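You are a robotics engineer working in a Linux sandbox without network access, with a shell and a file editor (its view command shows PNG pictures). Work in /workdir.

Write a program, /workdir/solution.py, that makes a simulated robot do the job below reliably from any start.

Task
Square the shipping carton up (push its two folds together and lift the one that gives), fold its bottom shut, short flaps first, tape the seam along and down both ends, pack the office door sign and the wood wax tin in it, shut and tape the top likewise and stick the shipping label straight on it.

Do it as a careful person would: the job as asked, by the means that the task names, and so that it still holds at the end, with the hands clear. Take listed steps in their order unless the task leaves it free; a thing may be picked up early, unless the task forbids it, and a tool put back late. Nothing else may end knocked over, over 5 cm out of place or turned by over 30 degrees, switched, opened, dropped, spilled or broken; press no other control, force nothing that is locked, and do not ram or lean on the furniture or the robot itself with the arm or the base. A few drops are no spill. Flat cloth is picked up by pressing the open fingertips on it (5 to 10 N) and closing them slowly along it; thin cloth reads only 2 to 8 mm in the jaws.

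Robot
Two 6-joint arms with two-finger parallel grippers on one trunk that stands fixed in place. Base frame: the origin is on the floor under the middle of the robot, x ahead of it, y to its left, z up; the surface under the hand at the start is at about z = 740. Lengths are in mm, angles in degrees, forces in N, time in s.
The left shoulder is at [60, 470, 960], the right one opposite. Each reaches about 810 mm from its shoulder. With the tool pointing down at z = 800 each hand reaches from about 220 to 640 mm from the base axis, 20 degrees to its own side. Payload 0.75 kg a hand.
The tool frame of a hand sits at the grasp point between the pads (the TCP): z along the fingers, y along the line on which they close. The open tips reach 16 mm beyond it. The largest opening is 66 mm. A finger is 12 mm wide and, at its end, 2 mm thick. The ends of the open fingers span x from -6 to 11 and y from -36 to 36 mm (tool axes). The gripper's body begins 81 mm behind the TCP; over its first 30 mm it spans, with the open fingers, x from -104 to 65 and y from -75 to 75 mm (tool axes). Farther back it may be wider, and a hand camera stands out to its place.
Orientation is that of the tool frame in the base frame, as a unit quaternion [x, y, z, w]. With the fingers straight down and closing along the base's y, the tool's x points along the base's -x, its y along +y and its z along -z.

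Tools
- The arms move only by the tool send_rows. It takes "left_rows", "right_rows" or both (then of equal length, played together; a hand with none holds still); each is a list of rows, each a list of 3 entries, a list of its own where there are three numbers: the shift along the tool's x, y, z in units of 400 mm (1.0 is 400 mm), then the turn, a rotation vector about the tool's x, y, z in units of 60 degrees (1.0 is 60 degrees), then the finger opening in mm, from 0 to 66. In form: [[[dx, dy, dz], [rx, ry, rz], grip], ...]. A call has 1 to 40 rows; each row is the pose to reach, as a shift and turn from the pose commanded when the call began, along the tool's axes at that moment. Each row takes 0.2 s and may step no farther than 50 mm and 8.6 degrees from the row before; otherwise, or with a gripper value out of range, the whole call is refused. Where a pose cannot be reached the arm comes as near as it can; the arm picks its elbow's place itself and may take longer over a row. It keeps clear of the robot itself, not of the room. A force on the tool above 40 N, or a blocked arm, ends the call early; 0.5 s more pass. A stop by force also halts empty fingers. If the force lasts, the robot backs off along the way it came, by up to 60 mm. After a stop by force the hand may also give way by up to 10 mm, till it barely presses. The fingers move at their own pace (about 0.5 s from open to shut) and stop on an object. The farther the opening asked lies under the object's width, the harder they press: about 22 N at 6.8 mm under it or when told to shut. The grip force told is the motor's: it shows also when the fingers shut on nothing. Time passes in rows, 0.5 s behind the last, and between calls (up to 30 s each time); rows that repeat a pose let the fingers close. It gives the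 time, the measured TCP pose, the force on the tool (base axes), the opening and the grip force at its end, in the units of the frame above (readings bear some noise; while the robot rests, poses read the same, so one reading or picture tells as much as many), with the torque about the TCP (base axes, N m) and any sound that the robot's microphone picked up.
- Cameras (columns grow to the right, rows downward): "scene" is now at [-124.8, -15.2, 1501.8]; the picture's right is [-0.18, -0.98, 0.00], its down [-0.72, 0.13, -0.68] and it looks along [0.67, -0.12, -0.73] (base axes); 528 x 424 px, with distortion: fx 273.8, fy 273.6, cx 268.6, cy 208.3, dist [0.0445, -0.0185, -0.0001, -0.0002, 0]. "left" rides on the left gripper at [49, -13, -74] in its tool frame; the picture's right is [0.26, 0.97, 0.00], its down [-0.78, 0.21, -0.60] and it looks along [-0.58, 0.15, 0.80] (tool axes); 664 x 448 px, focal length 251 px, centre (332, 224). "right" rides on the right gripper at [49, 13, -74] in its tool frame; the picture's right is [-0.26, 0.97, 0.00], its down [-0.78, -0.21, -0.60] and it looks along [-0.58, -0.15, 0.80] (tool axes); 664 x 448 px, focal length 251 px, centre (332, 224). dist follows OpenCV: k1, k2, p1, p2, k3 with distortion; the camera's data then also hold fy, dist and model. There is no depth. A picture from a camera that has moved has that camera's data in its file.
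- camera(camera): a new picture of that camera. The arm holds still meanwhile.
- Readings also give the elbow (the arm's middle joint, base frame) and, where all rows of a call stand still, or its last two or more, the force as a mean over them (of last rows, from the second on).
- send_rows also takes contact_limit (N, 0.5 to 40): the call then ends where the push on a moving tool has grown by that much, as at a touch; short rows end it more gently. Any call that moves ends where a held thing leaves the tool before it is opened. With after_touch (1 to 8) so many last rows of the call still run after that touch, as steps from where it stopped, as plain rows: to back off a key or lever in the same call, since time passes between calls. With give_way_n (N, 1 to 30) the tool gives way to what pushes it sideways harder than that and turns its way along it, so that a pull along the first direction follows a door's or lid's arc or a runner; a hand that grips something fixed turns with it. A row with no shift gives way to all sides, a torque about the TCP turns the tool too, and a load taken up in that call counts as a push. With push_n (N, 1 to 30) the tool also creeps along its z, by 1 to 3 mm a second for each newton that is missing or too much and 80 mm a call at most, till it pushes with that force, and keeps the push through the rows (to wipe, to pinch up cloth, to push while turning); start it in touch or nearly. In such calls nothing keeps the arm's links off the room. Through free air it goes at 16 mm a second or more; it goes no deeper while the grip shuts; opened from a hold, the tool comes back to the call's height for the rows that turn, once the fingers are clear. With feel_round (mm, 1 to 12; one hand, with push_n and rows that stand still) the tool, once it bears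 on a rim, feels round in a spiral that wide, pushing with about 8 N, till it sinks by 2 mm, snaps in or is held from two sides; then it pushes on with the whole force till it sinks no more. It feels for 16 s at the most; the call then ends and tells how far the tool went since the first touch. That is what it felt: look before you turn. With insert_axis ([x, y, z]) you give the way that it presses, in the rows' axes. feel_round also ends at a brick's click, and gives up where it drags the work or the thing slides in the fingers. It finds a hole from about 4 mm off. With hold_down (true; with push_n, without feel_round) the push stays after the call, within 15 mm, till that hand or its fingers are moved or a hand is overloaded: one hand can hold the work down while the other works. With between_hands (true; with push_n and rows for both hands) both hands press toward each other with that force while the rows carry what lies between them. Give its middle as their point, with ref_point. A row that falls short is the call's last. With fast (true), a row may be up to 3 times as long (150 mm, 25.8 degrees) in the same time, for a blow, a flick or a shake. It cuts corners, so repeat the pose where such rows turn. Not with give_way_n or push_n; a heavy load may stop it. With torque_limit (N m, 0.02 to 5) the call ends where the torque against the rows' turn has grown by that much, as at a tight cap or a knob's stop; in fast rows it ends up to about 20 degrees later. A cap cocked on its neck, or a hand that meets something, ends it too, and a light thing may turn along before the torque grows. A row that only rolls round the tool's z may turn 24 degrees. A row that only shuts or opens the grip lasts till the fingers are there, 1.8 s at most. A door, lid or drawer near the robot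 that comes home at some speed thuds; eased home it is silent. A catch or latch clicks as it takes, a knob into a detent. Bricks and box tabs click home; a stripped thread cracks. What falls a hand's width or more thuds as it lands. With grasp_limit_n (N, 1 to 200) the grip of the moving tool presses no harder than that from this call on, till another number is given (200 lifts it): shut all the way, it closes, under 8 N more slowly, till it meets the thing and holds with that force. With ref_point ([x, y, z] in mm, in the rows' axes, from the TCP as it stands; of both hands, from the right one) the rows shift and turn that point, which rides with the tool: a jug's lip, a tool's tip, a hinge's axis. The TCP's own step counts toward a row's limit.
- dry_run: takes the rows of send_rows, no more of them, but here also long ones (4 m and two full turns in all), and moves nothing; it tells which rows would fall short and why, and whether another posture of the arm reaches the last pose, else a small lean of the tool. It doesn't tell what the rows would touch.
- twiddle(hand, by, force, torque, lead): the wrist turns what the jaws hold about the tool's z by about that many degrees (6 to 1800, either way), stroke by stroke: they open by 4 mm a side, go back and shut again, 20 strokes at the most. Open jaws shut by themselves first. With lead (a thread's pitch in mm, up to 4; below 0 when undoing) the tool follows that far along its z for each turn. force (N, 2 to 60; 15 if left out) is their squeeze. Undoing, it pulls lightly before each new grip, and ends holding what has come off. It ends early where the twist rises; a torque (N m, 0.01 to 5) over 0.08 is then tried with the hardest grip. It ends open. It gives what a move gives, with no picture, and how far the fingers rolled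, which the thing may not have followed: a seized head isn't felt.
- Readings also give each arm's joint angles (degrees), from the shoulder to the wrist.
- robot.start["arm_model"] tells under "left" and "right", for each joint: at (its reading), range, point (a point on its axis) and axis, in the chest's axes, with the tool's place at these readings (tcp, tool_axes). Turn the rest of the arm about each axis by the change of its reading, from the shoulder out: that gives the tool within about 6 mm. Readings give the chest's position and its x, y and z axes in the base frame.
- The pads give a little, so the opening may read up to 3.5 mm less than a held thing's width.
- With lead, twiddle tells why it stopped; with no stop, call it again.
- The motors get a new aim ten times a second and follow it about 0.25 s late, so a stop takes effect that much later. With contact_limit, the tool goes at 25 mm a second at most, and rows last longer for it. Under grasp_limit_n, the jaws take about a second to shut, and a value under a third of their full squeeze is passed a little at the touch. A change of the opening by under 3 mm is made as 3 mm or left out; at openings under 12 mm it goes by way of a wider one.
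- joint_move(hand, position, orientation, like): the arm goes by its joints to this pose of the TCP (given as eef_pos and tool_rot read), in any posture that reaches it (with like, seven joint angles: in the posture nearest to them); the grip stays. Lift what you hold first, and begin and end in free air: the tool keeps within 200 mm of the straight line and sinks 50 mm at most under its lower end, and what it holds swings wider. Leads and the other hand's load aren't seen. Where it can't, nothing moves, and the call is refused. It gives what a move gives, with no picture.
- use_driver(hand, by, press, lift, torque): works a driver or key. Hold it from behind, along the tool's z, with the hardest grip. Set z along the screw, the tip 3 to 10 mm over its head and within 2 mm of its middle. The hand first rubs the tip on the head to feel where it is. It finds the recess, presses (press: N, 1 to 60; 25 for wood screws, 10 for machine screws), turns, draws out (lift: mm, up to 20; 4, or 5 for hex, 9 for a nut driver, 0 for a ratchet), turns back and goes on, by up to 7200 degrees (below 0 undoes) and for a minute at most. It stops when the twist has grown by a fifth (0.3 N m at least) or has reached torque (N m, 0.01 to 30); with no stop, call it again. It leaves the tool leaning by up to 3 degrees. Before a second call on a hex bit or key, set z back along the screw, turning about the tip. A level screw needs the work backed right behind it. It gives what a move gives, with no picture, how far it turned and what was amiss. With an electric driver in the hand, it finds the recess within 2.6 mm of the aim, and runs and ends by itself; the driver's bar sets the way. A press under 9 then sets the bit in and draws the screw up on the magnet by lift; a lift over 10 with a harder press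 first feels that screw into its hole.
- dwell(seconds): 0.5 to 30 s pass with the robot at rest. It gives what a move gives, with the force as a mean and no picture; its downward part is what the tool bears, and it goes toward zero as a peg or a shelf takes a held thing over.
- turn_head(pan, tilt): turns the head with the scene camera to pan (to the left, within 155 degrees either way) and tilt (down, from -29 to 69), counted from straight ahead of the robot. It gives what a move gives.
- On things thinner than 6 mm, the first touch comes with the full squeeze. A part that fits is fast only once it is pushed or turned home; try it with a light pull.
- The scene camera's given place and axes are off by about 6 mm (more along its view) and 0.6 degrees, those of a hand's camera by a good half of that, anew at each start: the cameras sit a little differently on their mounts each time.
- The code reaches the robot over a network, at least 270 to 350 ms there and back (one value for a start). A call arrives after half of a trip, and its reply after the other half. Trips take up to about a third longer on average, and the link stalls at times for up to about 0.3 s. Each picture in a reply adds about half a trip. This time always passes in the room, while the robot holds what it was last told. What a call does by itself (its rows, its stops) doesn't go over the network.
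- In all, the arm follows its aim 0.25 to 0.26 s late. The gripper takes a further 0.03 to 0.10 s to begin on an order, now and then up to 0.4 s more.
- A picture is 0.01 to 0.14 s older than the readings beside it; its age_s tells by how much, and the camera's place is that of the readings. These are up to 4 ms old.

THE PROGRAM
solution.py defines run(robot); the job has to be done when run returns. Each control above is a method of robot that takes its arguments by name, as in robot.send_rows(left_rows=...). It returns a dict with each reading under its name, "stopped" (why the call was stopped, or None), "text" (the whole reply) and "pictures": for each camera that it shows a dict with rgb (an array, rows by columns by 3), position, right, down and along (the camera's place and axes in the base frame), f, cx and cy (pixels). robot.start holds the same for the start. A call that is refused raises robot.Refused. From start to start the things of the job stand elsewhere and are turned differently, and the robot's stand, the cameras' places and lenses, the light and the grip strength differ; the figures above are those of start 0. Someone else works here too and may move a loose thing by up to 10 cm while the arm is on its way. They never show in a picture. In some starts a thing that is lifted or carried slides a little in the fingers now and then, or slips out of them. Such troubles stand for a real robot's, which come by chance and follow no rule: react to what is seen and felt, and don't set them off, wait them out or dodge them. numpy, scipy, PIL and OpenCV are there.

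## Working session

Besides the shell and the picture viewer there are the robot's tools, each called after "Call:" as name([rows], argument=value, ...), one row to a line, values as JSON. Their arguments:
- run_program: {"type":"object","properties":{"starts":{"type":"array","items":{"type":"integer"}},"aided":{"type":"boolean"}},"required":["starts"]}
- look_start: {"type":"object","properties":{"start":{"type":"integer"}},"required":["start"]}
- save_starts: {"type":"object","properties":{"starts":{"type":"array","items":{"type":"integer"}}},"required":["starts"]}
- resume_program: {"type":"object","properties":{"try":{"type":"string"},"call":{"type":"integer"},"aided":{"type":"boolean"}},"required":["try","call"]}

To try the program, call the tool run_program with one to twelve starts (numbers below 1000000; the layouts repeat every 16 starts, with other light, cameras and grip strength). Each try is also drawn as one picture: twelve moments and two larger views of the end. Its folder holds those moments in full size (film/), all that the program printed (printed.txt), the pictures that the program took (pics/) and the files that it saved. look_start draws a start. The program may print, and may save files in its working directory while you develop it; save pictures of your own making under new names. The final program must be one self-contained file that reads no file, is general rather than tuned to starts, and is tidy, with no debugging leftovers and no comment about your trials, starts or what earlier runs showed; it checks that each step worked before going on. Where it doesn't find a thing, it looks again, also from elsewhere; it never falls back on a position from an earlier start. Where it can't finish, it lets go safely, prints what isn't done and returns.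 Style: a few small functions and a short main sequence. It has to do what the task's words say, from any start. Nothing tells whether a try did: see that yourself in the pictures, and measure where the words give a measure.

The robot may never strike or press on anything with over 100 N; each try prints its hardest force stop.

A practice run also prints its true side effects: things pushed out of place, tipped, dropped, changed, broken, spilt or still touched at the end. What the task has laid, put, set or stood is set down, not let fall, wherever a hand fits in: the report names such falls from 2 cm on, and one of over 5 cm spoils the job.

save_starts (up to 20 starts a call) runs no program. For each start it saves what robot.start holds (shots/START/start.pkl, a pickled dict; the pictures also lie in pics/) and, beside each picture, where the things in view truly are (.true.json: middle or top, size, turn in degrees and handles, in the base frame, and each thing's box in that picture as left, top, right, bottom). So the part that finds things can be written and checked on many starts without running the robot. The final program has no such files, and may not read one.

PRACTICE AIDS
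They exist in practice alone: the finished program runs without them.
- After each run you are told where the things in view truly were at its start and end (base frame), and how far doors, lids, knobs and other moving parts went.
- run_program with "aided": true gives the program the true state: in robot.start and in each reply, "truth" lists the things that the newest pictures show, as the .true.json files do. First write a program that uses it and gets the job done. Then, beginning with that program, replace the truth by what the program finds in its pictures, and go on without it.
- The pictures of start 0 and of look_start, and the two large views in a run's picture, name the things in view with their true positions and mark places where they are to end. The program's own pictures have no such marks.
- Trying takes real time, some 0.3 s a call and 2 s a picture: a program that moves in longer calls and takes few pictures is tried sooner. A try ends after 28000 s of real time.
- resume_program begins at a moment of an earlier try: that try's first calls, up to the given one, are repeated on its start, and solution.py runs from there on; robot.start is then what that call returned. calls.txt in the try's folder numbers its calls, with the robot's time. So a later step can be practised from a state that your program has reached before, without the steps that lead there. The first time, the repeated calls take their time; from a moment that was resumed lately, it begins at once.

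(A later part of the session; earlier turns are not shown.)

Call:
run_program(starts=[48,49,50,51,52,53,54,55,56,57,58,59], aided=false)

```text
start 48: the program ran to its end; ended at 1498 s after 605 calls; force stops 0; side effects: none; picture: runs/091_start48/film.png
truly, at the start (base frame, mm): office door sign middle [359.0, 60.0, 752.0], turned -93.0 degrees; shipping carton inside top [462.0, -139.0, 818.0], turned -120.0 degrees; wood wax tin middle [353.0, 209.0, 753.0], turned -148.0 degrees; shipping label middle [562.0, 62.0, 815.0], turned -76.0 degrees; shipping carton back bottom flap middle [349.0, -246.0, 751.0], turned to 0.0 degrees (shut 90.0, open 0.0); shipping carton front bottom flap middle [424.0, -117.0, 742.0], turned to 0.0 degrees (shut 90.0, open 0.0); shipping carton back wall middle [425.0, -291.0, 751.0], turned to 178.0 degrees (shut 90.0, open 0.0); shipping carton left bottom flap middle [445.0, -88.0, 748.0], turned to 0.0 degrees (shut 90.0, open 0.0); shipping carton left wall middle [519.0, -131.0, 748.0], turned to 2.0 degrees (shut 90.0, open 0.0); shipping carton back top flap middle [502.0, -336.0, 751.0], turned to 0.0 degrees (shut 90.0, open 0.0); shipping carton front top flap middle [578.0, -206.0, 742.0], turned to 0.0 degrees (shut 90.0, open 0.0); shipping carton left top flap middle [592.0, -174.0, 748.0], turned to 0.0 degrees (shut 90.0, open 0.0); label feeder middle [587.0, 68.0, 777.0], turned -76.0 degrees; red tape gun middle [443.0, -514.0, 769.0], turned 5.0 degrees; leaflet middle [779.0, -286.0, 873.0], turned -99.0 degrees
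truly, at the end (base frame, mm): shipping carton middle [289.0, -170.0, 792.0], turned 141.0 degrees; shipping label middle [353.0, -77.0, 845.0], turned -129.0 degrees; red tape gun middle [445.0, -514.0, 769.0], turned 6.0 degrees; shipping carton front top flap middle [313.0, -140.0, 843.0], turned to 90.4 degrees (shut 90.0, open 0.0); shipping carton left top flap middle [394.0, -156.0, 838.0], turned to 92.0 degrees (shut 90.0, open 0.0); shipping carton left wall middle [424.0, -180.0, 792.0], turned to 89.6 degrees (shut 90.0, open 0.0)
truly, parts that move: shipping carton back bottom flap turns from 90 (shut) to 0 (open) degrees: 0 at the start, -32 to 90.3 on the way, 90 at the end; shipping carton front bottom flap turns from 90 (shut) to 0 (open) degrees: 0 at the start, -34.8 to 90.3 on the way, 90 at the end; shipping carton back wall turns from 90 (shut) to 0 (open) degrees: 178 at the start, 45 to 178 on the way, 90.4 at the end; shipping carton left bottom flap turns from 90 (shut) to 0 (open) degrees: 0 at the start, -0.2 to 137.9 on the way, 89.7 at the end; shipping carton left wall turns from 90 (shut) to 0 (open) degrees: 2 at the start, 2 to 135 on the way, 89.6 at the end; shipping carton back top flap turns from 90 (shut) to 0 (open) degrees: 0 at the start, -36.6 to 90.6 on the way, 90.5 at the end; shipping carton front top flap turns from 90 (shut) to 0 (open) degrees: 0 at the start, -36.2 to 90.6 on the way, 90.4 at the end; shipping carton left top flap turns from 90 (shut) to 0 (open) degrees: 0 at the start, 0 to 149 on the way, 92 at the end
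Done.

start 49: the program ran to its end; ended at 1396 s after 581 calls; force stops 0; side effects: none; picture: runs/091_start49/film.png
truly, at the start (base frame, mm): shipping carton middle [395.0, -139.0, 742.0], turned -87.0 degrees; office door sign middle [424.0, 276.0, 752.0], turned 91.0 degrees; shipping carton inside top [350.0, -141.0, 818.0], turned -87.0 degrees; wood wax tin middle [318.0, 128.0, 753.0], turned -137.0 degrees; shipping label middle [603.0, 140.0, 815.0], turned -100.0 degrees; shipping carton left bottom flap middle [308.0, -108.0, 748.0], turned to 0.0 degrees (shut 90.0, open 0.0); shipping carton left wall middle [393.0, -104.0, 748.0], turned to 2.0 degrees (shut 90.0, open 0.0); shipping carton front bottom flap middle [306.0, -143.0, 742.0], turned to 0.0 degrees (shut 90.0, open 0.0); shipping carton left top flap middle [478.0, -100.0, 748.0], turned to 0.0 degrees (shut 90.0, open 0.0); shipping carton front top flap middle [483.0, -134.0, 742.0], turned to 0.0 degrees (shut 90.0, open 0.0); shipping carton back bottom flap middle [313.0, -293.0, 751.0], turned to 0.0 degrees (shut 90.0, open 0.0); label feeder middle [629.0, 136.0, 777.0], turned -100.0 degrees; shipping carton back wall middle [402.0, -289.0, 751.0], turned to 178.0 degrees (shut 90.0, open 0.0); shipping carton back top flap middle [491.0, -284.0, 751.0], turned to 0.0 degrees (shut 90.0, open 0.0)
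truly, at the end (base frame, mm): shipping carton middle [287.0, -181.0, 792.0], turned 139.0 degrees; shipping label middle [353.0, -98.0, 845.0], turned -132.0 degrees; red tape gun middle [464.0, -483.0, 769.0], turned 16.0 degrees; shipping carton front top flap middle [312.0, -152.0, 843.0], turned to 90.4 degrees (shut 90.0, open 0.0); shipping carton left top flap middle [392.0, -171.0, 837.0], turned to 93.0 degrees (shut 90.0, open 0.0); shipping carton left wall middle [421.0, -196.0, 792.0], turned to 89.6 degrees (shut 90.0, open 0.0)
truly, parts that move: shipping carton left bottom flap turns from 90 (shut) to 0 (open) degrees: 0 at the start, -0.4 to 138.7 on the way, 89.7 at the end; shipping carton left wall turns from 90 (shut) to 0 (open) degrees: 2 at the start, 2 to 135 on the way, 89.6 at the end; shipping carton front bottom flap turns from 90 (shut) to 0 (open) degrees: 0 at the start, -33.8 to 90.3 on the way, 90 at the end; shipping carton left top flap turns from 90 (shut) to 0 (open) degrees: 0 at the start, 0 to 151.8 on the way, 93 at the end; shipping carton front top flap turns from 90 (shut) to 0 (open) degrees: 0 at the start, -35.4 to 90.6 on the way, 90.4 at the end; shipping carton back bottom flap turns from 90 (shut) to 0 (open) degrees: 0 at the start, -30.3 to 90.3 on the way, 90 at the end; shipping carton back wall turns from 90 (shut) to 0 (open) degrees: 178 at the start, 45 to 178 on the way, 90.4 at the end; shipping carton back top flap turns from 90 (shut) to 0 (open) degrees: 0 at the start, -34.1 to 90.6 on the way, 90.6 at the end
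Done.

start 50: the program ran to its end; ended at 1901 s after 774 calls; force stops 0; side effects: none; picture: runs/091_start50/film.png
truly, at the start (base frame, mm): shipping carton middle [355.0, -152.0, 742.0], turned -75.0 degrees; office door sign middle [345.0, 70.0, 752.0], turned -141.0 degrees; shipping carton inside top [312.0, -163.0, 818.0], turned -75.0 degrees; wood wax tin middle [294.0, 224.0, 753.0], turned -170.0 degrees; shipping label middle [480.0, 108.0, 815.0], turned -103.0 degrees; shipping carton left wall middle [346.0, -118.0, 748.0], turned to 2.0 degrees (shut 90.0, open 0.0); shipping carton back wall middle [394.0, -296.0, 751.0], turned to 178.0 degrees (shut 90.0, open 0.0); shipping carton front top flap middle [440.0, -129.0, 742.0], turned to 0.0 degrees (shut 90.0, open 0.0); shipping carton left top flap middle [428.0, -96.0, 748.0], turned to 0.0 degrees (shut 90.0, open 0.0); shipping carton left bottom flap middle [264.0, -140.0, 748.0], turned to 0.0 degrees (shut 90.0, open 0.0); shipping carton front bottom flap middle [269.0, -175.0, 742.0], turned to 0.0 degrees (shut 90.0, open 0.0); shipping carton back top flap middle [480.0, -273.0, 751.0], turned to 0.0 degrees (shut 90.0, open 0.0); shipping carton back bottom flap middle [308.0, -320.0, 751.0], turned to 0.0 degrees (shut 90.0, open 0.0); label feeder middle [506.0, 102.0, 777.0], turned -103.0 degrees; leaflet middle [715.0, -195.0, 873.0], turned -96.0 degrees
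truly, at the end (base frame, mm): shipping carton middle [278.0, -176.0, 792.0], turned 142.0 degrees; office door sign middle [352.0, -90.0, 759.0], turned 140.0 degrees; shipping carton inside top [326.0, -116.0, 748.0], turned 142.0 degrees; wood wax tin middle [307.0, -143.0, 757.0], turned -44.0 degrees; shipping label middle [480.0, 108.0, 815.0], turned -103.0 degrees; red tape gun middle [448.0, -565.0, 769.0], turned 9.0 degrees; shipping carton front top flap middle [302.0, -146.0, 843.0], turned to 90.6 degrees (shut 90.0, open 0.0); shipping carton left top flap middle [383.0, -162.0, 836.0], turned to 95.2 degrees (shut 90.0, open 0.0); shipping carton left wall middle [413.0, -185.0, 792.0], turned to 89.5 degrees (shut 90.0, open 0.0)
truly, parts that move: shipping carton left wall turns from 90 (shut) to 0 (open) degrees: 2 at the start, 2 to 133.9 on the way, 89.5 at the end; shipping carton back wall turns from 90 (shut) to 0 (open) degrees: 178 at the start, 46.1 to 178 on the way, 90.5 at the end; shipping carton front top flap turns from 90 (shut) to 0 (open) degrees: 0 at the start, -33.3 to 90.7 on the way, 90.6 at the end; shipping carton left top flap turns from 90 (shut) to 0 (open) degrees: 0 at the start, 0 to 152.3 on the way, 95.2 at the end; shipping carton left bottom flap turns from 90 (shut) to 0 (open) degrees: 0 at the start, 0 to 143.5 on the way, 89.7 at the end; shipping carton front bottom flap turns from 90 (shut) to 0 (open) degrees: 0 at the start, -31.9 to 90.3 on the way, 90 at the end; shipping carton back top flap turns from 90 (shut) to 0 (open) degrees: 0 at the start, -34.7 to 90.7 on the way, 90.7 at the end; shipping carton back bottom flap turns from 90 (shut) to 0 (open) degrees: 0 at the start, -33.5 to 90.3 on the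 way, 90 at the end
Trouble: the tape does not cover the seam
Trouble: the tape does not cover the seam
Trouble: the tape does not cover the seam
Trouble: the tape does not cover the seam
Not done: shut and tape the top, put the tape gun back again, stick the label on

start 51: the program ran to its end; ended at 912 s after 391 calls; force stops 0; side effects: none; picture: runs/091_start51/film.png
truly, at the start (base frame, mm): shipping carton middle [494.0, -210.0, 742.0], turned -81.0 degrees; office door sign middle [368.0, 7.0, 752.0], turned 87.0 degrees; shipping carton inside top [450.0, -217.0, 818.0], turned -81.0 degrees; wood wax tin middle [475.0, -27.0, 753.0], turned -56.0 degrees; shipping label middle [505.0, 170.0, 815.0], turned -102.0 degrees; shipping carton left bottom flap middle [404.0, -189.0, 748.0], turned to 0.0 degrees (shut 90.0, open 0.0); label feeder middle [530.0, 164.0, 777.0], turned -102.0 degrees; shipping carton front bottom flap middle [406.0, -224.0, 742.0], turned to 0.0 degrees (shut 90.0, open 0.0); shipping carton left wall middle [488.0, -175.0, 748.0], turned to 2.0 degrees (shut 90.0, open 0.0); shipping carton back bottom flap middle [430.0, -372.0, 751.0], turned to 0.0 degrees (shut 90.0, open 0.0); shipping carton left top flap middle [572.0, -161.0, 748.0], turned to 0.0 degrees (shut 90.0, open 0.0); shipping carton front top flap middle [581.0, -195.0, 742.0], turned to 0.0 degrees (shut 90.0, open 0.0); shipping carton back wall middle [518.0, -358.0, 751.0], turned to 178.0 degrees (shut 90.0, open 0.0)
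truly, at the end (base frame, mm): shipping carton middle [402.0, -72.0, 866.0], turned 140.0 degrees; office door sign middle [389.0, 325.0, 752.0], turned 179.0 degrees; shipping carton inside top [353.0, -131.0, 911.0], turned 140.0 degrees; wood wax tin middle [549.0, 325.0, 753.0], turned -8.0 degrees; shipping label middle [505.0, 170.0, 815.0], turned -102.0 degrees; shipping carton back wall middle [301.0, -188.0, 866.0], turned to 91.4 degrees (shut 90.0, open 0.0); shipping carton back bottom flap middle [326.0, -159.0, 917.0], turned to 90.2 degrees (shut 90.0, open 0.0); shipping carton left bottom flap middle [409.0, -177.0, 913.0], turned to 90.5 degrees (shut 90.0, open 0.0); shipping carton left wall middle [438.0, -202.0, 866.0], turned to 88.6 degrees (shut 90.0, open 0.0); shipping carton back top flap middle [302.0, -188.0, 778.0], turned to 1.1 degrees (shut 90.0, open 0.0); red tape gun middle [490.0, -667.0, 767.0], turned 43.0 degrees; shipping carton right bottom flap middle [295.0, -84.0, 913.0], turned to 90.2 degrees (shut 90.0, open 0.0); shipping carton front bottom flap middle [378.0, -101.0, 917.0], turned to 90.3 degrees (shut 90.0, open 0.0)
truly, parts that move: shipping carton left bottom flap turns from 90 (shut) to 0 (open) degrees: 0 at the start, -0.7 to 150.2 on the way, 90.5 at the end; shipping carton front bottom flap turns from 90 (shut) to 0 (open) degrees: 0 at the start, -31.3 to 90.4 on the way, 90.3 at the end; shipping carton left wall turns from 90 (shut) to 0 (open) degrees: 2 at the start, 2 to 135 on the way, 88.6 at the end; shipping carton back bottom flap turns from 90 (shut) to 0 (open) degrees: 0 at the start, -33.4 to 90.4 on the way, 90.2 at the end; shipping carton left top flap turns from 90 (shut) to 0 (open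) degrees: 0 at the start, 0 to 0 on the way, 0 at the end; shipping carton front top flap turns from 90 (shut) to 0 (open) degrees: 0 at the start, -1.8 to 3.6 on the way, 0.1 at the end; shipping carton back wall turns from 90 (shut) to 0 (open) degrees: 178 at the start, 45 to 178 on the way, 91.4 at the end; shipping carton back top flap turns from 90 (shut) to 0 (open) degrees: 0 at the start, -0.3 to 3 on the way, 1.1 at the end
Trouble: the door sign was missed
Trouble: stopped in row 1 (right hand): the held thing left the tool; the commanded pose is now the measured one
Trouble: the tape gun is not to be seen
Trouble: the tape gun is not to be seen
Trouble: the tape gun is not to be seen
Trouble: the tape gun is not to be seen
Not done: put the tape gun back, turn the carton over, spread its long top flaps, pack the door sign, pack the wax tin, fold the first short top flap, fold the second short top flap, shut and tape the top, put the tape gun back again, stick the label on

start 52: the program ran to its end; ended at 1408 s after 593 calls; force stops 0; side effects: wood wax tin was let fall 2 cm into its place; picture: runs/091_start52/film.png
truly, at the start (base frame, mm): shipping carton middle [396.0, -149.0, 742.0], turned -86.0 degrees; office door sign middle [396.0, 79.0, 752.0], turned -92.0 degrees; shipping carton inside top [351.0, -152.0, 818.0], turned -86.0 degrees; wood wax tin middle [425.0, 205.0, 753.0], turned -109.0 degrees; shipping label middle [539.0, 96.0, 815.0], turned -106.0 degrees; shipping carton left wall middle [394.0, -114.0, 748.0], turned to 2.0 degrees (shut 90.0, open 0.0); shipping carton front bottom flap middle [307.0, -155.0, 742.0], turned to 0.0 degrees (shut 90.0, open 0.0); shipping carton left bottom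 flap middle [309.0, -119.0, 748.0], turned to 0.0 degrees (shut 90.0, open 0.0); shipping carton back wall middle [406.0, -299.0, 751.0], turned to 178.0 degrees (shut 90.0, open 0.0); shipping carton back bottom flap middle [317.0, -304.0, 751.0], turned to 0.0 degrees (shut 90.0, open 0.0); shipping carton left top flap middle [478.0, -109.0, 748.0], turned to 0.0 degrees (shut 90.0, open 0.0); shipping carton front top flap middle [485.0, -143.0, 742.0], turned to 0.0 degrees (shut 90.0, open 0.0); shipping carton back top flap middle [494.0, -293.0, 751.0], turned to 0.0 degrees (shut 90.0, open 0.0); label feeder middle [564.0, 88.0, 777.0], turned -106.0 degrees; red tape gun middle [495.0, -493.0, 769.0], turned 17.0 degrees; leaflet middle [785.0, -166.0, 873.0], turned -87.0 degrees
truly, at the end (base frame, mm): shipping carton middle [284.0, -178.0, 792.0], turned 142.0 degrees; shipping label middle [343.0, -89.0, 845.0], turned -129.0 degrees; shipping carton front top flap middle [307.0, -148.0, 843.0], turned to 90.4 degrees (shut 90.0, open 0.0); red tape gun middle [499.0, -491.0, 769.0], turned 19.0 degrees; shipping carton left top flap middle [389.0, -163.0, 838.0], turned to 92.2 degrees (shut 90.0, open 0.0)
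truly, parts that move: shipping carton left wall turns from 90 (shut) to 0 (open) degrees: 2 at the start, 2 to 135 on the way, 89.7 at the end; shipping carton front bottom flap turns from 90 (shut) to 0 (open) degrees: 0 at the start, -33.8 to 90.3 on the way, 90 at the end; shipping carton left bottom flap turns from 90 (shut) to 0 (open) degrees: 0 at the start, -1.3 to 140.7 on the way, 89.7 at the end; shipping carton back wall turns from 90 (shut) to 0 (open) degrees: 178 at the start, 45 to 178 on the way, 90.3 at the end; shipping carton back bottom flap turns from 90 (shut) to 0 (open) degrees: 0 at the start, -27.2 to 90.3 on the way, 90 at the end; shipping carton left top flap turns from 90 (shut) to 0 (open) degrees: 0 at the start, -0.2 to 152.8 on the way, 92.2 at the end; shipping carton front top flap turns from 90 (shut) to 0 (open) degrees: 0 at the start, -31 to 90.5 on the way, 90.4 at the end; shipping carton back top flap turns from 90 (shut) to 0 (open) degrees: 0 at the start, -33.4 to 90.5 on the way, 90.5 at the end
Trouble: the door sign was missed
Done.

start 53: the program ran to its end; ended at 910 s after 388 calls; force stops 0; side effects: none; picture: runs/091_start53/film.png
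truly, at the start (base frame, mm): office door sign middle [423.0, 37.0, 752.0], turned -43.0 degrees; shipping carton inside top [455.0, -180.0, 818.0], turned -79.0 degrees; wood wax tin middle [500.0, 220.0, 753.0], turned 106.0 degrees; shipping label middle [585.0, 96.0, 815.0], turned -97.0 degrees; shipping carton left bottom flap middle [409.0, -153.0, 748.0], turned to 0.0 degrees (shut 90.0, open 0.0); shipping carton front bottom flap middle [411.0, -189.0, 742.0], turned to 0.0 degrees (shut 90.0, open 0.0); shipping carton left wall middle [492.0, -137.0, 748.0], turned to 2.0 degrees (shut 90.0, open 0.0); shipping carton back bottom flap middle [440.0, -336.0, 751.0], turned to 0.0 degrees (shut 90.0, open 0.0); size tag middle [370.0, 890.0, 791.0], turned -84.0 degrees; shipping carton back wall middle [527.0, -319.0, 751.0], turned to 178.0 degrees (shut 90.0, open 0.0); folded green t-shirt middle [402.0, 885.0, 771.0], turned -89.0 degrees; shipping carton left top flap middle [575.0, -121.0, 748.0], turned to 0.0 degrees (shut 90.0, open 0.0); shipping carton front top flap middle [586.0, -155.0, 742.0], turned to 0.0 degrees (shut 90.0, open 0.0); folded green t-shirt middle [405.0, 890.0, 750.0], turned -91.0 degrees; shipping carton back top flap middle [614.0, -302.0, 751.0], turned to 0.0 degrees (shut 90.0, open 0.0)
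truly, at the end (base frame, mm): shipping carton middle [400.0, -71.0, 866.0], turned 143.0 degrees; office door sign middle [505.0, 308.0, 752.0], turned 0.0 degrees; shipping carton inside top [353.0, -133.0, 911.0], turned 143.0 degrees; wood wax tin middle [349.0, 298.0, 753.0], turned 136.0 degrees; shipping label middle [585.0, 96.0, 815.0], turned -97.0 degrees; shipping carton back bottom flap middle [320.0, -166.0, 940.0], turned to 53.3 degrees (shut 90.0, open 0.0); shipping carton back wall middle [302.0, -190.0, 866.0], turned to 92.5 degrees (shut 90.0, open 0.0); shipping carton left bottom flap middle [411.0, -174.0, 914.0], turned to 88.8 degrees (shut 90.0, open 0.0); shipping carton left wall middle [440.0, -198.0, 866.0], turned to 87.5 degrees (shut 90.0, open 0.0); shipping carton back top flap middle [303.0, -190.0, 778.0], turned to 1.1 degrees (shut 90.0, open 0.0); shipping carton right bottom flap middle [291.0, -88.0, 914.0], turned to 88.8 degrees (shut 90.0, open 0.0); red tape gun middle [468.0, -684.0, 767.0], turned 25.0 degrees; shipping carton front bottom flap middle [381.0, -96.0, 940.0], turned to 53.2 degrees (shut 90.0, open 0.0)
truly, parts that move: shipping carton left bottom flap turns from 90 (shut) to 0 (open) degrees: 0 at the start, -1.1 to 142.5 on the way, 88.8 at the end; shipping carton front bottom flap turns from 90 (shut) to 0 (open) degrees: 0 at the start, -34 to 90.3 on the way, 53.2 at the end; shipping carton left wall turns from 90 (shut) to 0 (open) degrees: 2 at the start, 2 to 135 on the way, 87.5 at the end; shipping carton back bottom flap turns from 90 (shut) to 0 (open) degrees: 0 at the start, -27.9 to 90.3 on the way, 53.3 at the end; shipping carton back wall turns from 90 (shut) to 0 (open) degrees: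 178 at the start, 45 to 178 on the way, 92.5 at the end; shipping carton left top flap turns from 90 (shut) to 0 (open) degrees: 0 at the start, 0 to 0 on the way, 0 at the end; shipping carton front top flap turns from 90 (shut) to 0 (open) degrees: 0 at the start, -0.1 to 1.6 on the way, 1 at the end; shipping carton back top flap turns from 90 (shut) to 0 (open) degrees: 0 at the start, -0.2 to 2 on the way, 1.1 at the end
Trouble: stopped in row 11 (right hand): the held thing left the tool; the commanded pose is now the measured one
Trouble: the tape gun is not to be seen
Trouble: the tape gun is not to be seen
Trouble: the tape gun is not to be seen
Not done: shut and tape the bottom, put the tape gun back, turn the carton over, spread its long top flaps, pack the door sign, pack the wax tin, fold the first short top flap, fold the second short top flap, shut and tape the top, put the tape gun back again, stick the label on

start 54: the program ran to its end; ended at 1465 s after 587 calls; force stops 0; side effects: none; picture: runs/091_start54/film.png
truly, at the start (base frame, mm): office door sign middle [460.0, -29.0, 752.0], turned -26.0 degrees; shipping carton inside top [504.0, -234.0, 818.0], turned -108.0 degrees; wood wax tin middle [385.0, 156.0, 753.0], turned 91.0 degrees; shipping label middle [550.0, 151.0, 815.0], turned -115.0 degrees; shipping carton left bottom flap middle [476.0, -189.0, 748.0], turned to 0.0 degrees (shut 90.0, open 0.0); shipping carton front bottom flap middle [462.0, -221.0, 742.0], turned to 0.0 degrees (shut 90.0, open 0.0); shipping carton back bottom flap middle [415.0, -363.0, 751.0], turned to 0.0 degrees (shut 90.0, open 0.0); shipping carton right bottom flap middle [408.0, -398.0, 744.0], turned to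 -0.0 degrees (shut 90.0, open 0.0); shipping carton left wall middle [557.0, -215.0, 748.0], turned to 2.0 degrees (shut 90.0, open 0.0); label feeder middle [574.0, 140.0, 777.0], turned -115.0 degrees; shipping carton back wall middle [500.0, -391.0, 751.0], turned to 178.0 degrees (shut 90.0, open 0.0)
truly, at the end (base frame, mm): shipping carton middle [346.0, -217.0, 792.0], turned 132.0 degrees; shipping label middle [419.0, -132.0, 845.0], turned -137.0 degrees; shipping carton front top flap middle [374.0, -191.0, 843.0], turned to 90.2 degrees (shut 90.0, open 0.0); shipping carton left top flap middle [449.0, -218.0, 839.0], turned to 91.0 degrees (shut 90.0, open 0.0); shipping carton left wall middle [476.0, -245.0, 792.0], turned to 87.4 degrees (shut 90.0, open 0.0)
truly, parts that move: shipping carton left bottom flap turns from 90 (shut) to 0 (open) degrees: 0 at the start, -1 to 148.7 on the way, 89.7 at the end; shipping carton front bottom flap turns from 90 (shut) to 0 (open) degrees: 0 at the start, -35 to 90.3 on the way, 90 at the end; shipping carton back bottom flap turns from 90 (shut) to 0 (open) degrees: 0 at the start, -33.5 to 90.3 on the way, 90 at the end; shipping carton right bottom flap turns from 90 (shut) to 0 (open) degrees: -0 at the start, -2.3 to 146 on the way, 89.7 at the end; shipping carton left wall turns from 90 (shut) to 0 (open) degrees: 2 at the start, 2 to 135 on the way, 87.4 at the end; shipping carton back wall turns from 90 (shut) to 0 (open) degrees: 178 at the start, 45 to 178 on the way, 92.6 at the end; shipping carton back top flap turns from 90 (shut) to 0 (open) degrees: 0 at the start, -27.7 to 90.4 on the way, 90.3 at the end; shipping carton left top flap turns from 90 (shut) to 0 (open) degrees: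 0 at the start, -0.2 to 151 on the way, 91 at the end
Done.

start 55: the program ran to its end; ended at 1453 s after 582 calls; force stops 0; side effects: none; picture: runs/091_start55/film.png
truly, at the start (base frame, mm): office door sign middle [330.0, 81.0, 752.0], turned 8.0 degrees; shipping carton inside top [343.0, -164.0, 818.0], turned -87.0 degrees; wood wax tin middle [567.0, 235.0, 753.0], turned -64.0 degrees; shipping label middle [536.0, 91.0, 815.0], turned -84.0 degrees; shipping carton left wall middle [386.0, -127.0, 748.0], turned to 2.0 degrees (shut 90.0, open 0.0); shipping carton front bottom flap middle [299.0, -166.0, 742.0], turned to 0.0 degrees (shut 90.0, open 0.0); shipping carton left bottom flap middle [301.0, -131.0, 748.0], turned to 0.0 degrees (shut 90.0, open 0.0); shipping carton back wall middle [394.0, -312.0, 751.0], turned to 178.0 degrees (shut 90.0, open 0.0); shipping carton back bottom flap middle [306.0, -316.0, 751.0], turned to 0.0 degrees (shut 90.0, open 0.0); shipping carton left top flap middle [471.0, -123.0, 748.0], turned to 0.0 degrees (shut 90.0, open 0.0); shipping carton front top flap middle [476.0, -158.0, 742.0], turned to 0.0 degrees (shut 90.0, open 0.0); shipping carton back top flap middle [483.0, -308.0, 751.0], turned to 0.0 degrees (shut 90.0, open 0.0); size tag middle [320.0, 940.0, 791.0], turned -84.0 degrees; folded green t-shirt middle [352.0, 935.0, 771.0], turned -89.0 degrees; folded green t-shirt middle [355.0, 939.0, 750.0], turned -91.0 degrees; red tape gun middle [473.0, -527.0, 769.0], turned 21.0 degrees
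truly, at the end (base frame, mm): shipping carton middle [276.0, -187.0, 792.0], turned 139.0 degrees; shipping label middle [346.0, -100.0, 845.0], turned -130.0 degrees; red tape gun middle [475.0, -528.0, 769.0], turned 23.0 degrees; shipping carton front top flap middle [301.0, -158.0, 843.0], turned to 90.3 degrees (shut 90.0, open 0.0); shipping carton left top flap middle [381.0, -177.0, 838.0], turned to 91.9 degrees (shut 90.0, open 0.0); shipping carton left wall middle [410.0, -201.0, 792.0], turned to 88.6 degrees (shut 90.0, open 0.0)
truly, parts that move: shipping carton left wall turns from 90 (shut) to 0 (open) degrees: 2 at the start, 2 to 135 on the way, 88.6 at the end; shipping carton front bottom flap turns from 90 (shut) to 0 (open) degrees: 0 at the start, -33.9 to 90.3 on the way, 90 at the end; shipping carton left bottom flap turns from 90 (shut) to 0 (open) degrees: 0 at the start, -1.8 to 145.2 on the way, 89.7 at the end; shipping carton back wall turns from 90 (shut) to 0 (open) degrees: 178 at the start, 45 to 178 on the way, 91.4 at the end; shipping carton back bottom flap turns from 90 (shut) to 0 (open) degrees: 0 at the start, -31.4 to 90.3 on the way, 90 at the end; shipping carton left top flap turns from 90 (shut) to 0 (open) degrees: 0 at the start, 0 to 151.3 on the way, 91.9 at the end; shipping carton front top flap turns from 90 (shut) to 0 (open) degrees: 0 at the start, -34.7 to 90.5 on the way, 90.3 at the end; shipping carton back top flap turns from 90 (shut) to 0 (open) degrees: 0 at the start, -31.8 to 90.6 on the way, 90.5 at the end
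Done.

start 56: the program ran to its end; ended at 1548 s after 641 calls; force stops 0; side effects: none; picture: runs/091_start56/film.png
truly, at the start (base frame, mm): shipping carton middle [401.0, -87.0, 742.0], turned -72.0 degrees; office door sign middle [406.0, 142.0, 752.0], turned -7.0 degrees; shipping carton inside top [358.0, -101.0, 818.0], turned -72.0 degrees; wood wax tin middle [423.0, 258.0, 753.0], turned -49.0 degrees; shipping label middle [599.0, 179.0, 815.0], turned -117.0 degrees; shipping carton left bottom flap middle [309.0, -80.0, 748.0], turned to 0.0 degrees (shut 90.0, open 0.0); shipping carton front bottom flap middle [316.0, -115.0, 742.0], turned to 0.0 degrees (shut 90.0, open 0.0); shipping carton left wall middle [390.0, -54.0, 748.0], turned to 2.0 degrees (shut 90.0, open 0.0); shipping carton back bottom flap middle [363.0, -257.0, 751.0], turned to 0.0 degrees (shut 90.0, open 0.0); shipping carton back wall middle [448.0, -229.0, 751.0], turned to 178.0 degrees (shut 90.0, open 0.0); shipping carton left top flap middle [470.0, -27.0, 748.0], turned to 0.0 degrees (shut 90.0, open 0.0); shipping carton front top flap middle [485.0, -59.0, 742.0], turned to 0.0 degrees (shut 90.0, open 0.0); shipping carton back top flap middle [532.0, -202.0, 751.0], turned to 0.0 degrees (shut 90.0, open 0.0); label feeder middle [622.0, 167.0, 777.0], turned -117.0 degrees
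truly, at the end (base frame, mm): shipping carton middle [299.0, -187.0, 792.0], turned 135.0 degrees; shipping label middle [374.0, -100.0, 845.0], turned -134.0 degrees; shipping carton front top flap middle [326.0, -160.0, 843.0], turned to 90.2 degrees (shut 90.0, open 0.0); shipping carton left top flap middle [402.0, -183.0, 838.0], turned to 92.2 degrees (shut 90.0, open 0.0); red tape gun middle [506.0, -462.0, 769.0], turned -10.0 degrees; shipping carton left wall middle [430.0, -209.0, 792.0], turned to 87.5 degrees (shut 90.0, open 0.0)
truly, parts that move: shipping carton left bottom flap turns from 90 (shut) to 0 (open) degrees: 0 at the start, -0.2 to 149.7 on the way, 89.7 at the end; shipping carton front bottom flap turns from 90 (shut) to 0 (open) degrees: 0 at the start, -34.5 to 90.3 on the way, 90 at the end; shipping carton left wall turns from 90 (shut) to 0 (open) degrees: 2 at the start, 2 to 135 on the way, 87.5 at the end; shipping carton back bottom flap turns from 90 (shut) to 0 (open) degrees: 0 at the start, -33.8 to 90.3 on the way, 90 at the end; shipping carton back wall turns from 90 (shut) to 0 (open) degrees: 178 at the start, 45 to 178 on the way, 92.5 at the end; shipping carton left top flap turns from 90 (shut) to 0 (open) degrees: 0 at the start, -1.3 to 153 on the way, 92.2 at the end; shipping carton front top flap turns from 90 (shut) to 0 (open) degrees: 0 at the start, -39.4 to 90.4 on the way, 90.2 at the end; shipping carton back top flap turns from 90 (shut) to 0 (open) degrees: 0 at the start, -32.5 to 90.5 on the way, 90.5 at the end
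Trouble: the door sign does not go down into the carton
Done.

start 57: the program ran to its end; ended at 1439 s after 594 calls; force stops 0; side effects: none; picture: runs/091_start57/film.png
truly, at the start (base frame, mm): shipping carton middle [415.0, -100.0, 742.0], turned -73.0 degrees; office door sign middle [335.0, 72.0, 752.0], turned 10.0 degrees; shipping carton inside top [373.0, -113.0, 818.0], turned -73.0 degrees; wood wax tin middle [391.0, 204.0, 753.0], turned 66.0 degrees; shipping label middle [545.0, 128.0, 815.0], turned -69.0 degrees; shipping carton left bottom flap middle [324.0, -92.0, 748.0], turned to 0.0 degrees (shut 90.0, open 0.0); shipping carton front bottom flap middle [330.0, -126.0, 742.0], turned to 0.0 degrees (shut 90.0, open 0.0); shipping carton left wall middle [405.0, -67.0, 748.0], turned to 2.0 degrees (shut 90.0, open 0.0); shipping carton back bottom flap middle [374.0, -270.0, 751.0], turned to 0.0 degrees (shut 90.0, open 0.0); shipping carton back wall middle [459.0, -244.0, 751.0], turned to 178.0 degrees (shut 90.0, open 0.0); shipping carton left top flap middle [486.0, -42.0, 748.0], turned to 0.0 degrees (shut 90.0, open 0.0); shipping carton front top flap middle [500.0, -74.0, 742.0], turned to 0.0 degrees (shut 90.0, open 0.0); label feeder middle [569.0, 138.0, 777.0], turned -69.0 degrees; shipping carton back top flap middle [544.0, -218.0, 751.0], turned to 0.0 degrees (shut 90.0, open 0.0); red tape gun middle [476.0, -458.0, 769.0], turned 11.0 degrees
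truly, at the end (base frame, mm): shipping carton middle [289.0, -182.0, 792.0], turned 143.0 degrees; shipping label middle [350.0, -89.0, 845.0], turned -127.0 degrees; red tape gun middle [479.0, -457.0, 769.0], turned 11.0 degrees; shipping carton front top flap middle [312.0, -152.0, 843.0], turned to 90.5 degrees (shut 90.0, open 0.0); shipping carton left top flap middle [393.0, -165.0, 837.0], turned to 93.5 degrees (shut 90.0, open 0.0)
truly, parts that move: shipping carton left bottom flap turns from 90 (shut) to 0 (open) degrees: 0 at the start, -1.5 to 143.1 on the way, 89.7 at the end; shipping carton front bottom flap turns from 90 (shut) to 0 (open) degrees: 0 at the start, -33.8 to 90.3 on the way, 90 at the end; shipping carton left wall turns from 90 (shut) to 0 (open) degrees: 2 at the start, 2 to 135 on the way, 89.5 at the end; shipping carton back bottom flap turns from 90 (shut) to 0 (open) degrees: 0 at the start, -30 to 90.3 on the way, 90 at the end; shipping carton back wall turns from 90 (shut) to 0 (open) degrees: 178 at the start, 45 to 178 on the way, 90.5 at the end; shipping carton left top flap turns from 90 (shut) to 0 (open) degrees: 0 at the start, 0 to 152.3 on the way, 93.5 at the end; shipping carton front top flap turns from 90 (shut) to 0 (open) degrees: 0 at the start, -29.9 to 90.6 on the way, 90.5 at the end; shipping carton back top flap turns from 90 (shut) to 0 (open) degrees: 0 at the start, -32.9 to 90.7 on the way, 90.6 at the end
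Done.

start 58: the program ran to its end; ended at 1543 s after 630 calls; force stops 0; side effects: none; picture: runs/091_start58/film.png
truly, at the start (base frame, mm): shipping carton middle [501.0, -148.0, 742.0], turned -128.0 degrees; office door sign middle [439.0, 135.0, 752.0], turned -179.0 degrees; shipping carton inside top [466.0, -121.0, 818.0], turned -128.0 degrees; wood wax tin middle [360.0, 17.0, 753.0], turned 102.0 degrees; shipping label middle [595.0, 135.0, 815.0], turned -126.0 degrees; shipping carton back bottom flap middle [338.0, -211.0, 751.0], turned to 0.0 degrees (shut 90.0, open 0.0); shipping carton back wall middle [408.0, -266.0, 751.0], turned to 178.0 degrees (shut 90.0, open 0.0); label feeder middle [616.0, 120.0, 777.0], turned -126.0 degrees; shipping carton left bottom flap middle [456.0, -68.0, 748.0], turned to 0.0 degrees (shut 90.0, open 0.0); shipping carton front bottom flap middle [431.0, -93.0, 742.0], turned to 0.0 degrees (shut 90.0, open 0.0); shipping carton back top flap middle [478.0, -321.0, 751.0], turned to 0.0 degrees (shut 90.0, open 0.0); shipping carton left wall middle [523.0, -121.0, 748.0], turned to 2.0 degrees (shut 90.0, open 0.0); shipping carton front top flap middle [571.0, -203.0, 742.0], turned to 0.0 degrees (shut 90.0, open 0.0); shipping carton left top flap middle [589.0, -173.0, 748.0], turned to 0.0 degrees (shut 90.0, open 0.0)
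truly, at the end (base frame, mm): shipping carton middle [301.0, -188.0, 792.0], turned 140.0 degrees; shipping label middle [365.0, -98.0, 845.0], turned -130.0 degrees; shipping carton front top flap middle [326.0, -159.0, 843.0], turned to 90.2 degrees (shut 90.0, open 0.0); shipping carton left top flap middle [404.0, -177.0, 839.0], turned to 90.3 degrees (shut 90.0, open 0.0); red tape gun middle [524.0, -543.0, 769.0], turned 19.0 degrees; shipping carton left wall middle [434.0, -200.0, 792.0], turned to 87.7 degrees (shut 90.0, open 0.0)
truly, parts that move: shipping carton back bottom flap turns from 90 (shut) to 0 (open) degrees: 0 at the start, -34.1 to 90.4 on the way, 90 at the end; shipping carton back wall turns from 90 (shut) to 0 (open) degrees: 178 at the start, 45 to 178 on the way, 92.3 at the end; shipping carton left bottom flap turns from 90 (shut) to 0 (open) degrees: 0 at the start, -1 to 150.7 on the way, 89.7 at the end; shipping carton front bottom flap turns from 90 (shut) to 0 (open) degrees: 0 at the start, -34.8 to 90.3 on the way, 90 at the end; shipping carton back top flap turns from 90 (shut) to 0 (open) degrees: 0 at the start, -33.7 to 90.4 on the way, 90.3 at the end; shipping carton left wall turns from 90 (shut) to 0 (open) degrees: 2 at the start, 2 to 135 on the way, 87.7 at the end; shipping carton front top flap turns from 90 (shut) to 0 (open) degrees: 0 at the start, -36.7 to 90.4 on the way, 90.2 at the end; shipping carton left top flap turns from 90 (shut) to 0 (open) degrees: 0 at the start, 0 to 150.2 on the way, 90.3 at the end
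Done.

start 59: the program ran to its end; ended at 1361 s after 568 calls; force stops 0; side effects: none; picture: runs/091_start59/film.png
truly, at the start (base frame, mm): shipping carton middle [456.0, -57.0, 742.0], turned -79.0 degrees; office door sign middle [393.0, 158.0, 752.0], turned 173.0 degrees; shipping carton inside top [412.0, -65.0, 818.0], turned -79.0 degrees; wood wax tin middle [447.0, 309.0, 753.0], turned -99.0 degrees; shipping label middle [560.0, 192.0, 815.0], turned -80.0 degrees; shipping carton left bottom flap middle [366.0, -39.0, 748.0], turned to 0.0 degrees (shut 90.0, open 0.0); shipping carton front bottom flap middle [368.0, -74.0, 742.0], turned to 0.0 degrees (shut 90.0, open 0.0); label feeder middle [585.0, 196.0, 777.0], turned -80.0 degrees; shipping carton back bottom flap middle [397.0, -221.0, 751.0], turned to 0.0 degrees (shut 90.0, open 0.0); shipping carton left wall middle [449.0, -22.0, 748.0], turned to 2.0 degrees (shut 90.0, open 0.0); shipping carton back wall middle [484.0, -204.0, 751.0], turned to 178.0 degrees (shut 90.0, open 0.0); shipping carton left top flap middle [532.0, -6.0, 748.0], turned to 0.0 degrees (shut 90.0, open 0.0); shipping carton front top flap middle [543.0, -40.0, 742.0], turned to 0.0 degrees (shut 90.0, open 0.0); shipping carton back top flap middle [571.0, -187.0, 751.0], turned to 0.0 degrees (shut 90.0, open 0.0)
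truly, at the end (base frame, mm): shipping carton middle [273.0, -179.0, 792.0], turned 140.0 degrees; shipping label middle [340.0, -90.0, 846.0], turned -129.0 degrees; shipping carton front top flap middle [297.0, -149.0, 843.0], turned to 90.3 degrees (shut 90.0, open 0.0); red tape gun middle [491.0, -462.0, 769.0], turned 25.0 degrees; shipping carton left top flap middle [378.0, -166.0, 838.0], turned to 91.3 degrees (shut 90.0, open 0.0); shipping carton left wall middle [407.0, -190.0, 792.0], turned to 89.5 degrees (shut 90.0, open 0.0)
truly, parts that move: shipping carton left bottom flap turns from 90 (shut) to 0 (open) degrees: 0 at the start, -0.9 to 142.2 on the way, 89.7 at the end; shipping carton front bottom flap turns from 90 (shut) to 0 (open) degrees: 0 at the start, -34.1 to 90.3 on the way, 90 at the end; shipping carton back bottom flap turns from 90 (shut) to 0 (open) degrees: 0 at the start, -31.6 to 90.3 on the way, 90 at the end; shipping carton left wall turns from 90 (shut) to 0 (open) degrees: 2 at the start, 2 to 135 on the way, 89.5 at the end; shipping carton back wall turns from 90 (shut) to 0 (open) degrees: 178 at the start, 45 to 178 on the way, 90.5 at the end; shipping carton left top flap turns from 90 (shut) to 0 (open) degrees: 0 at the start, 0 to 149.4 on the way, 91.3 at the end; shipping carton front top flap turns from 90 (shut) to 0 (open) degrees: 0 at the start, -35.4 to 90.6 on the way, 90.3 at the end; shipping carton back top flap turns from 90 (shut) to 0 (open) degrees: 0 at the start, -35.6 to 90.6 on the way, 90.4 at the end
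Done.
```

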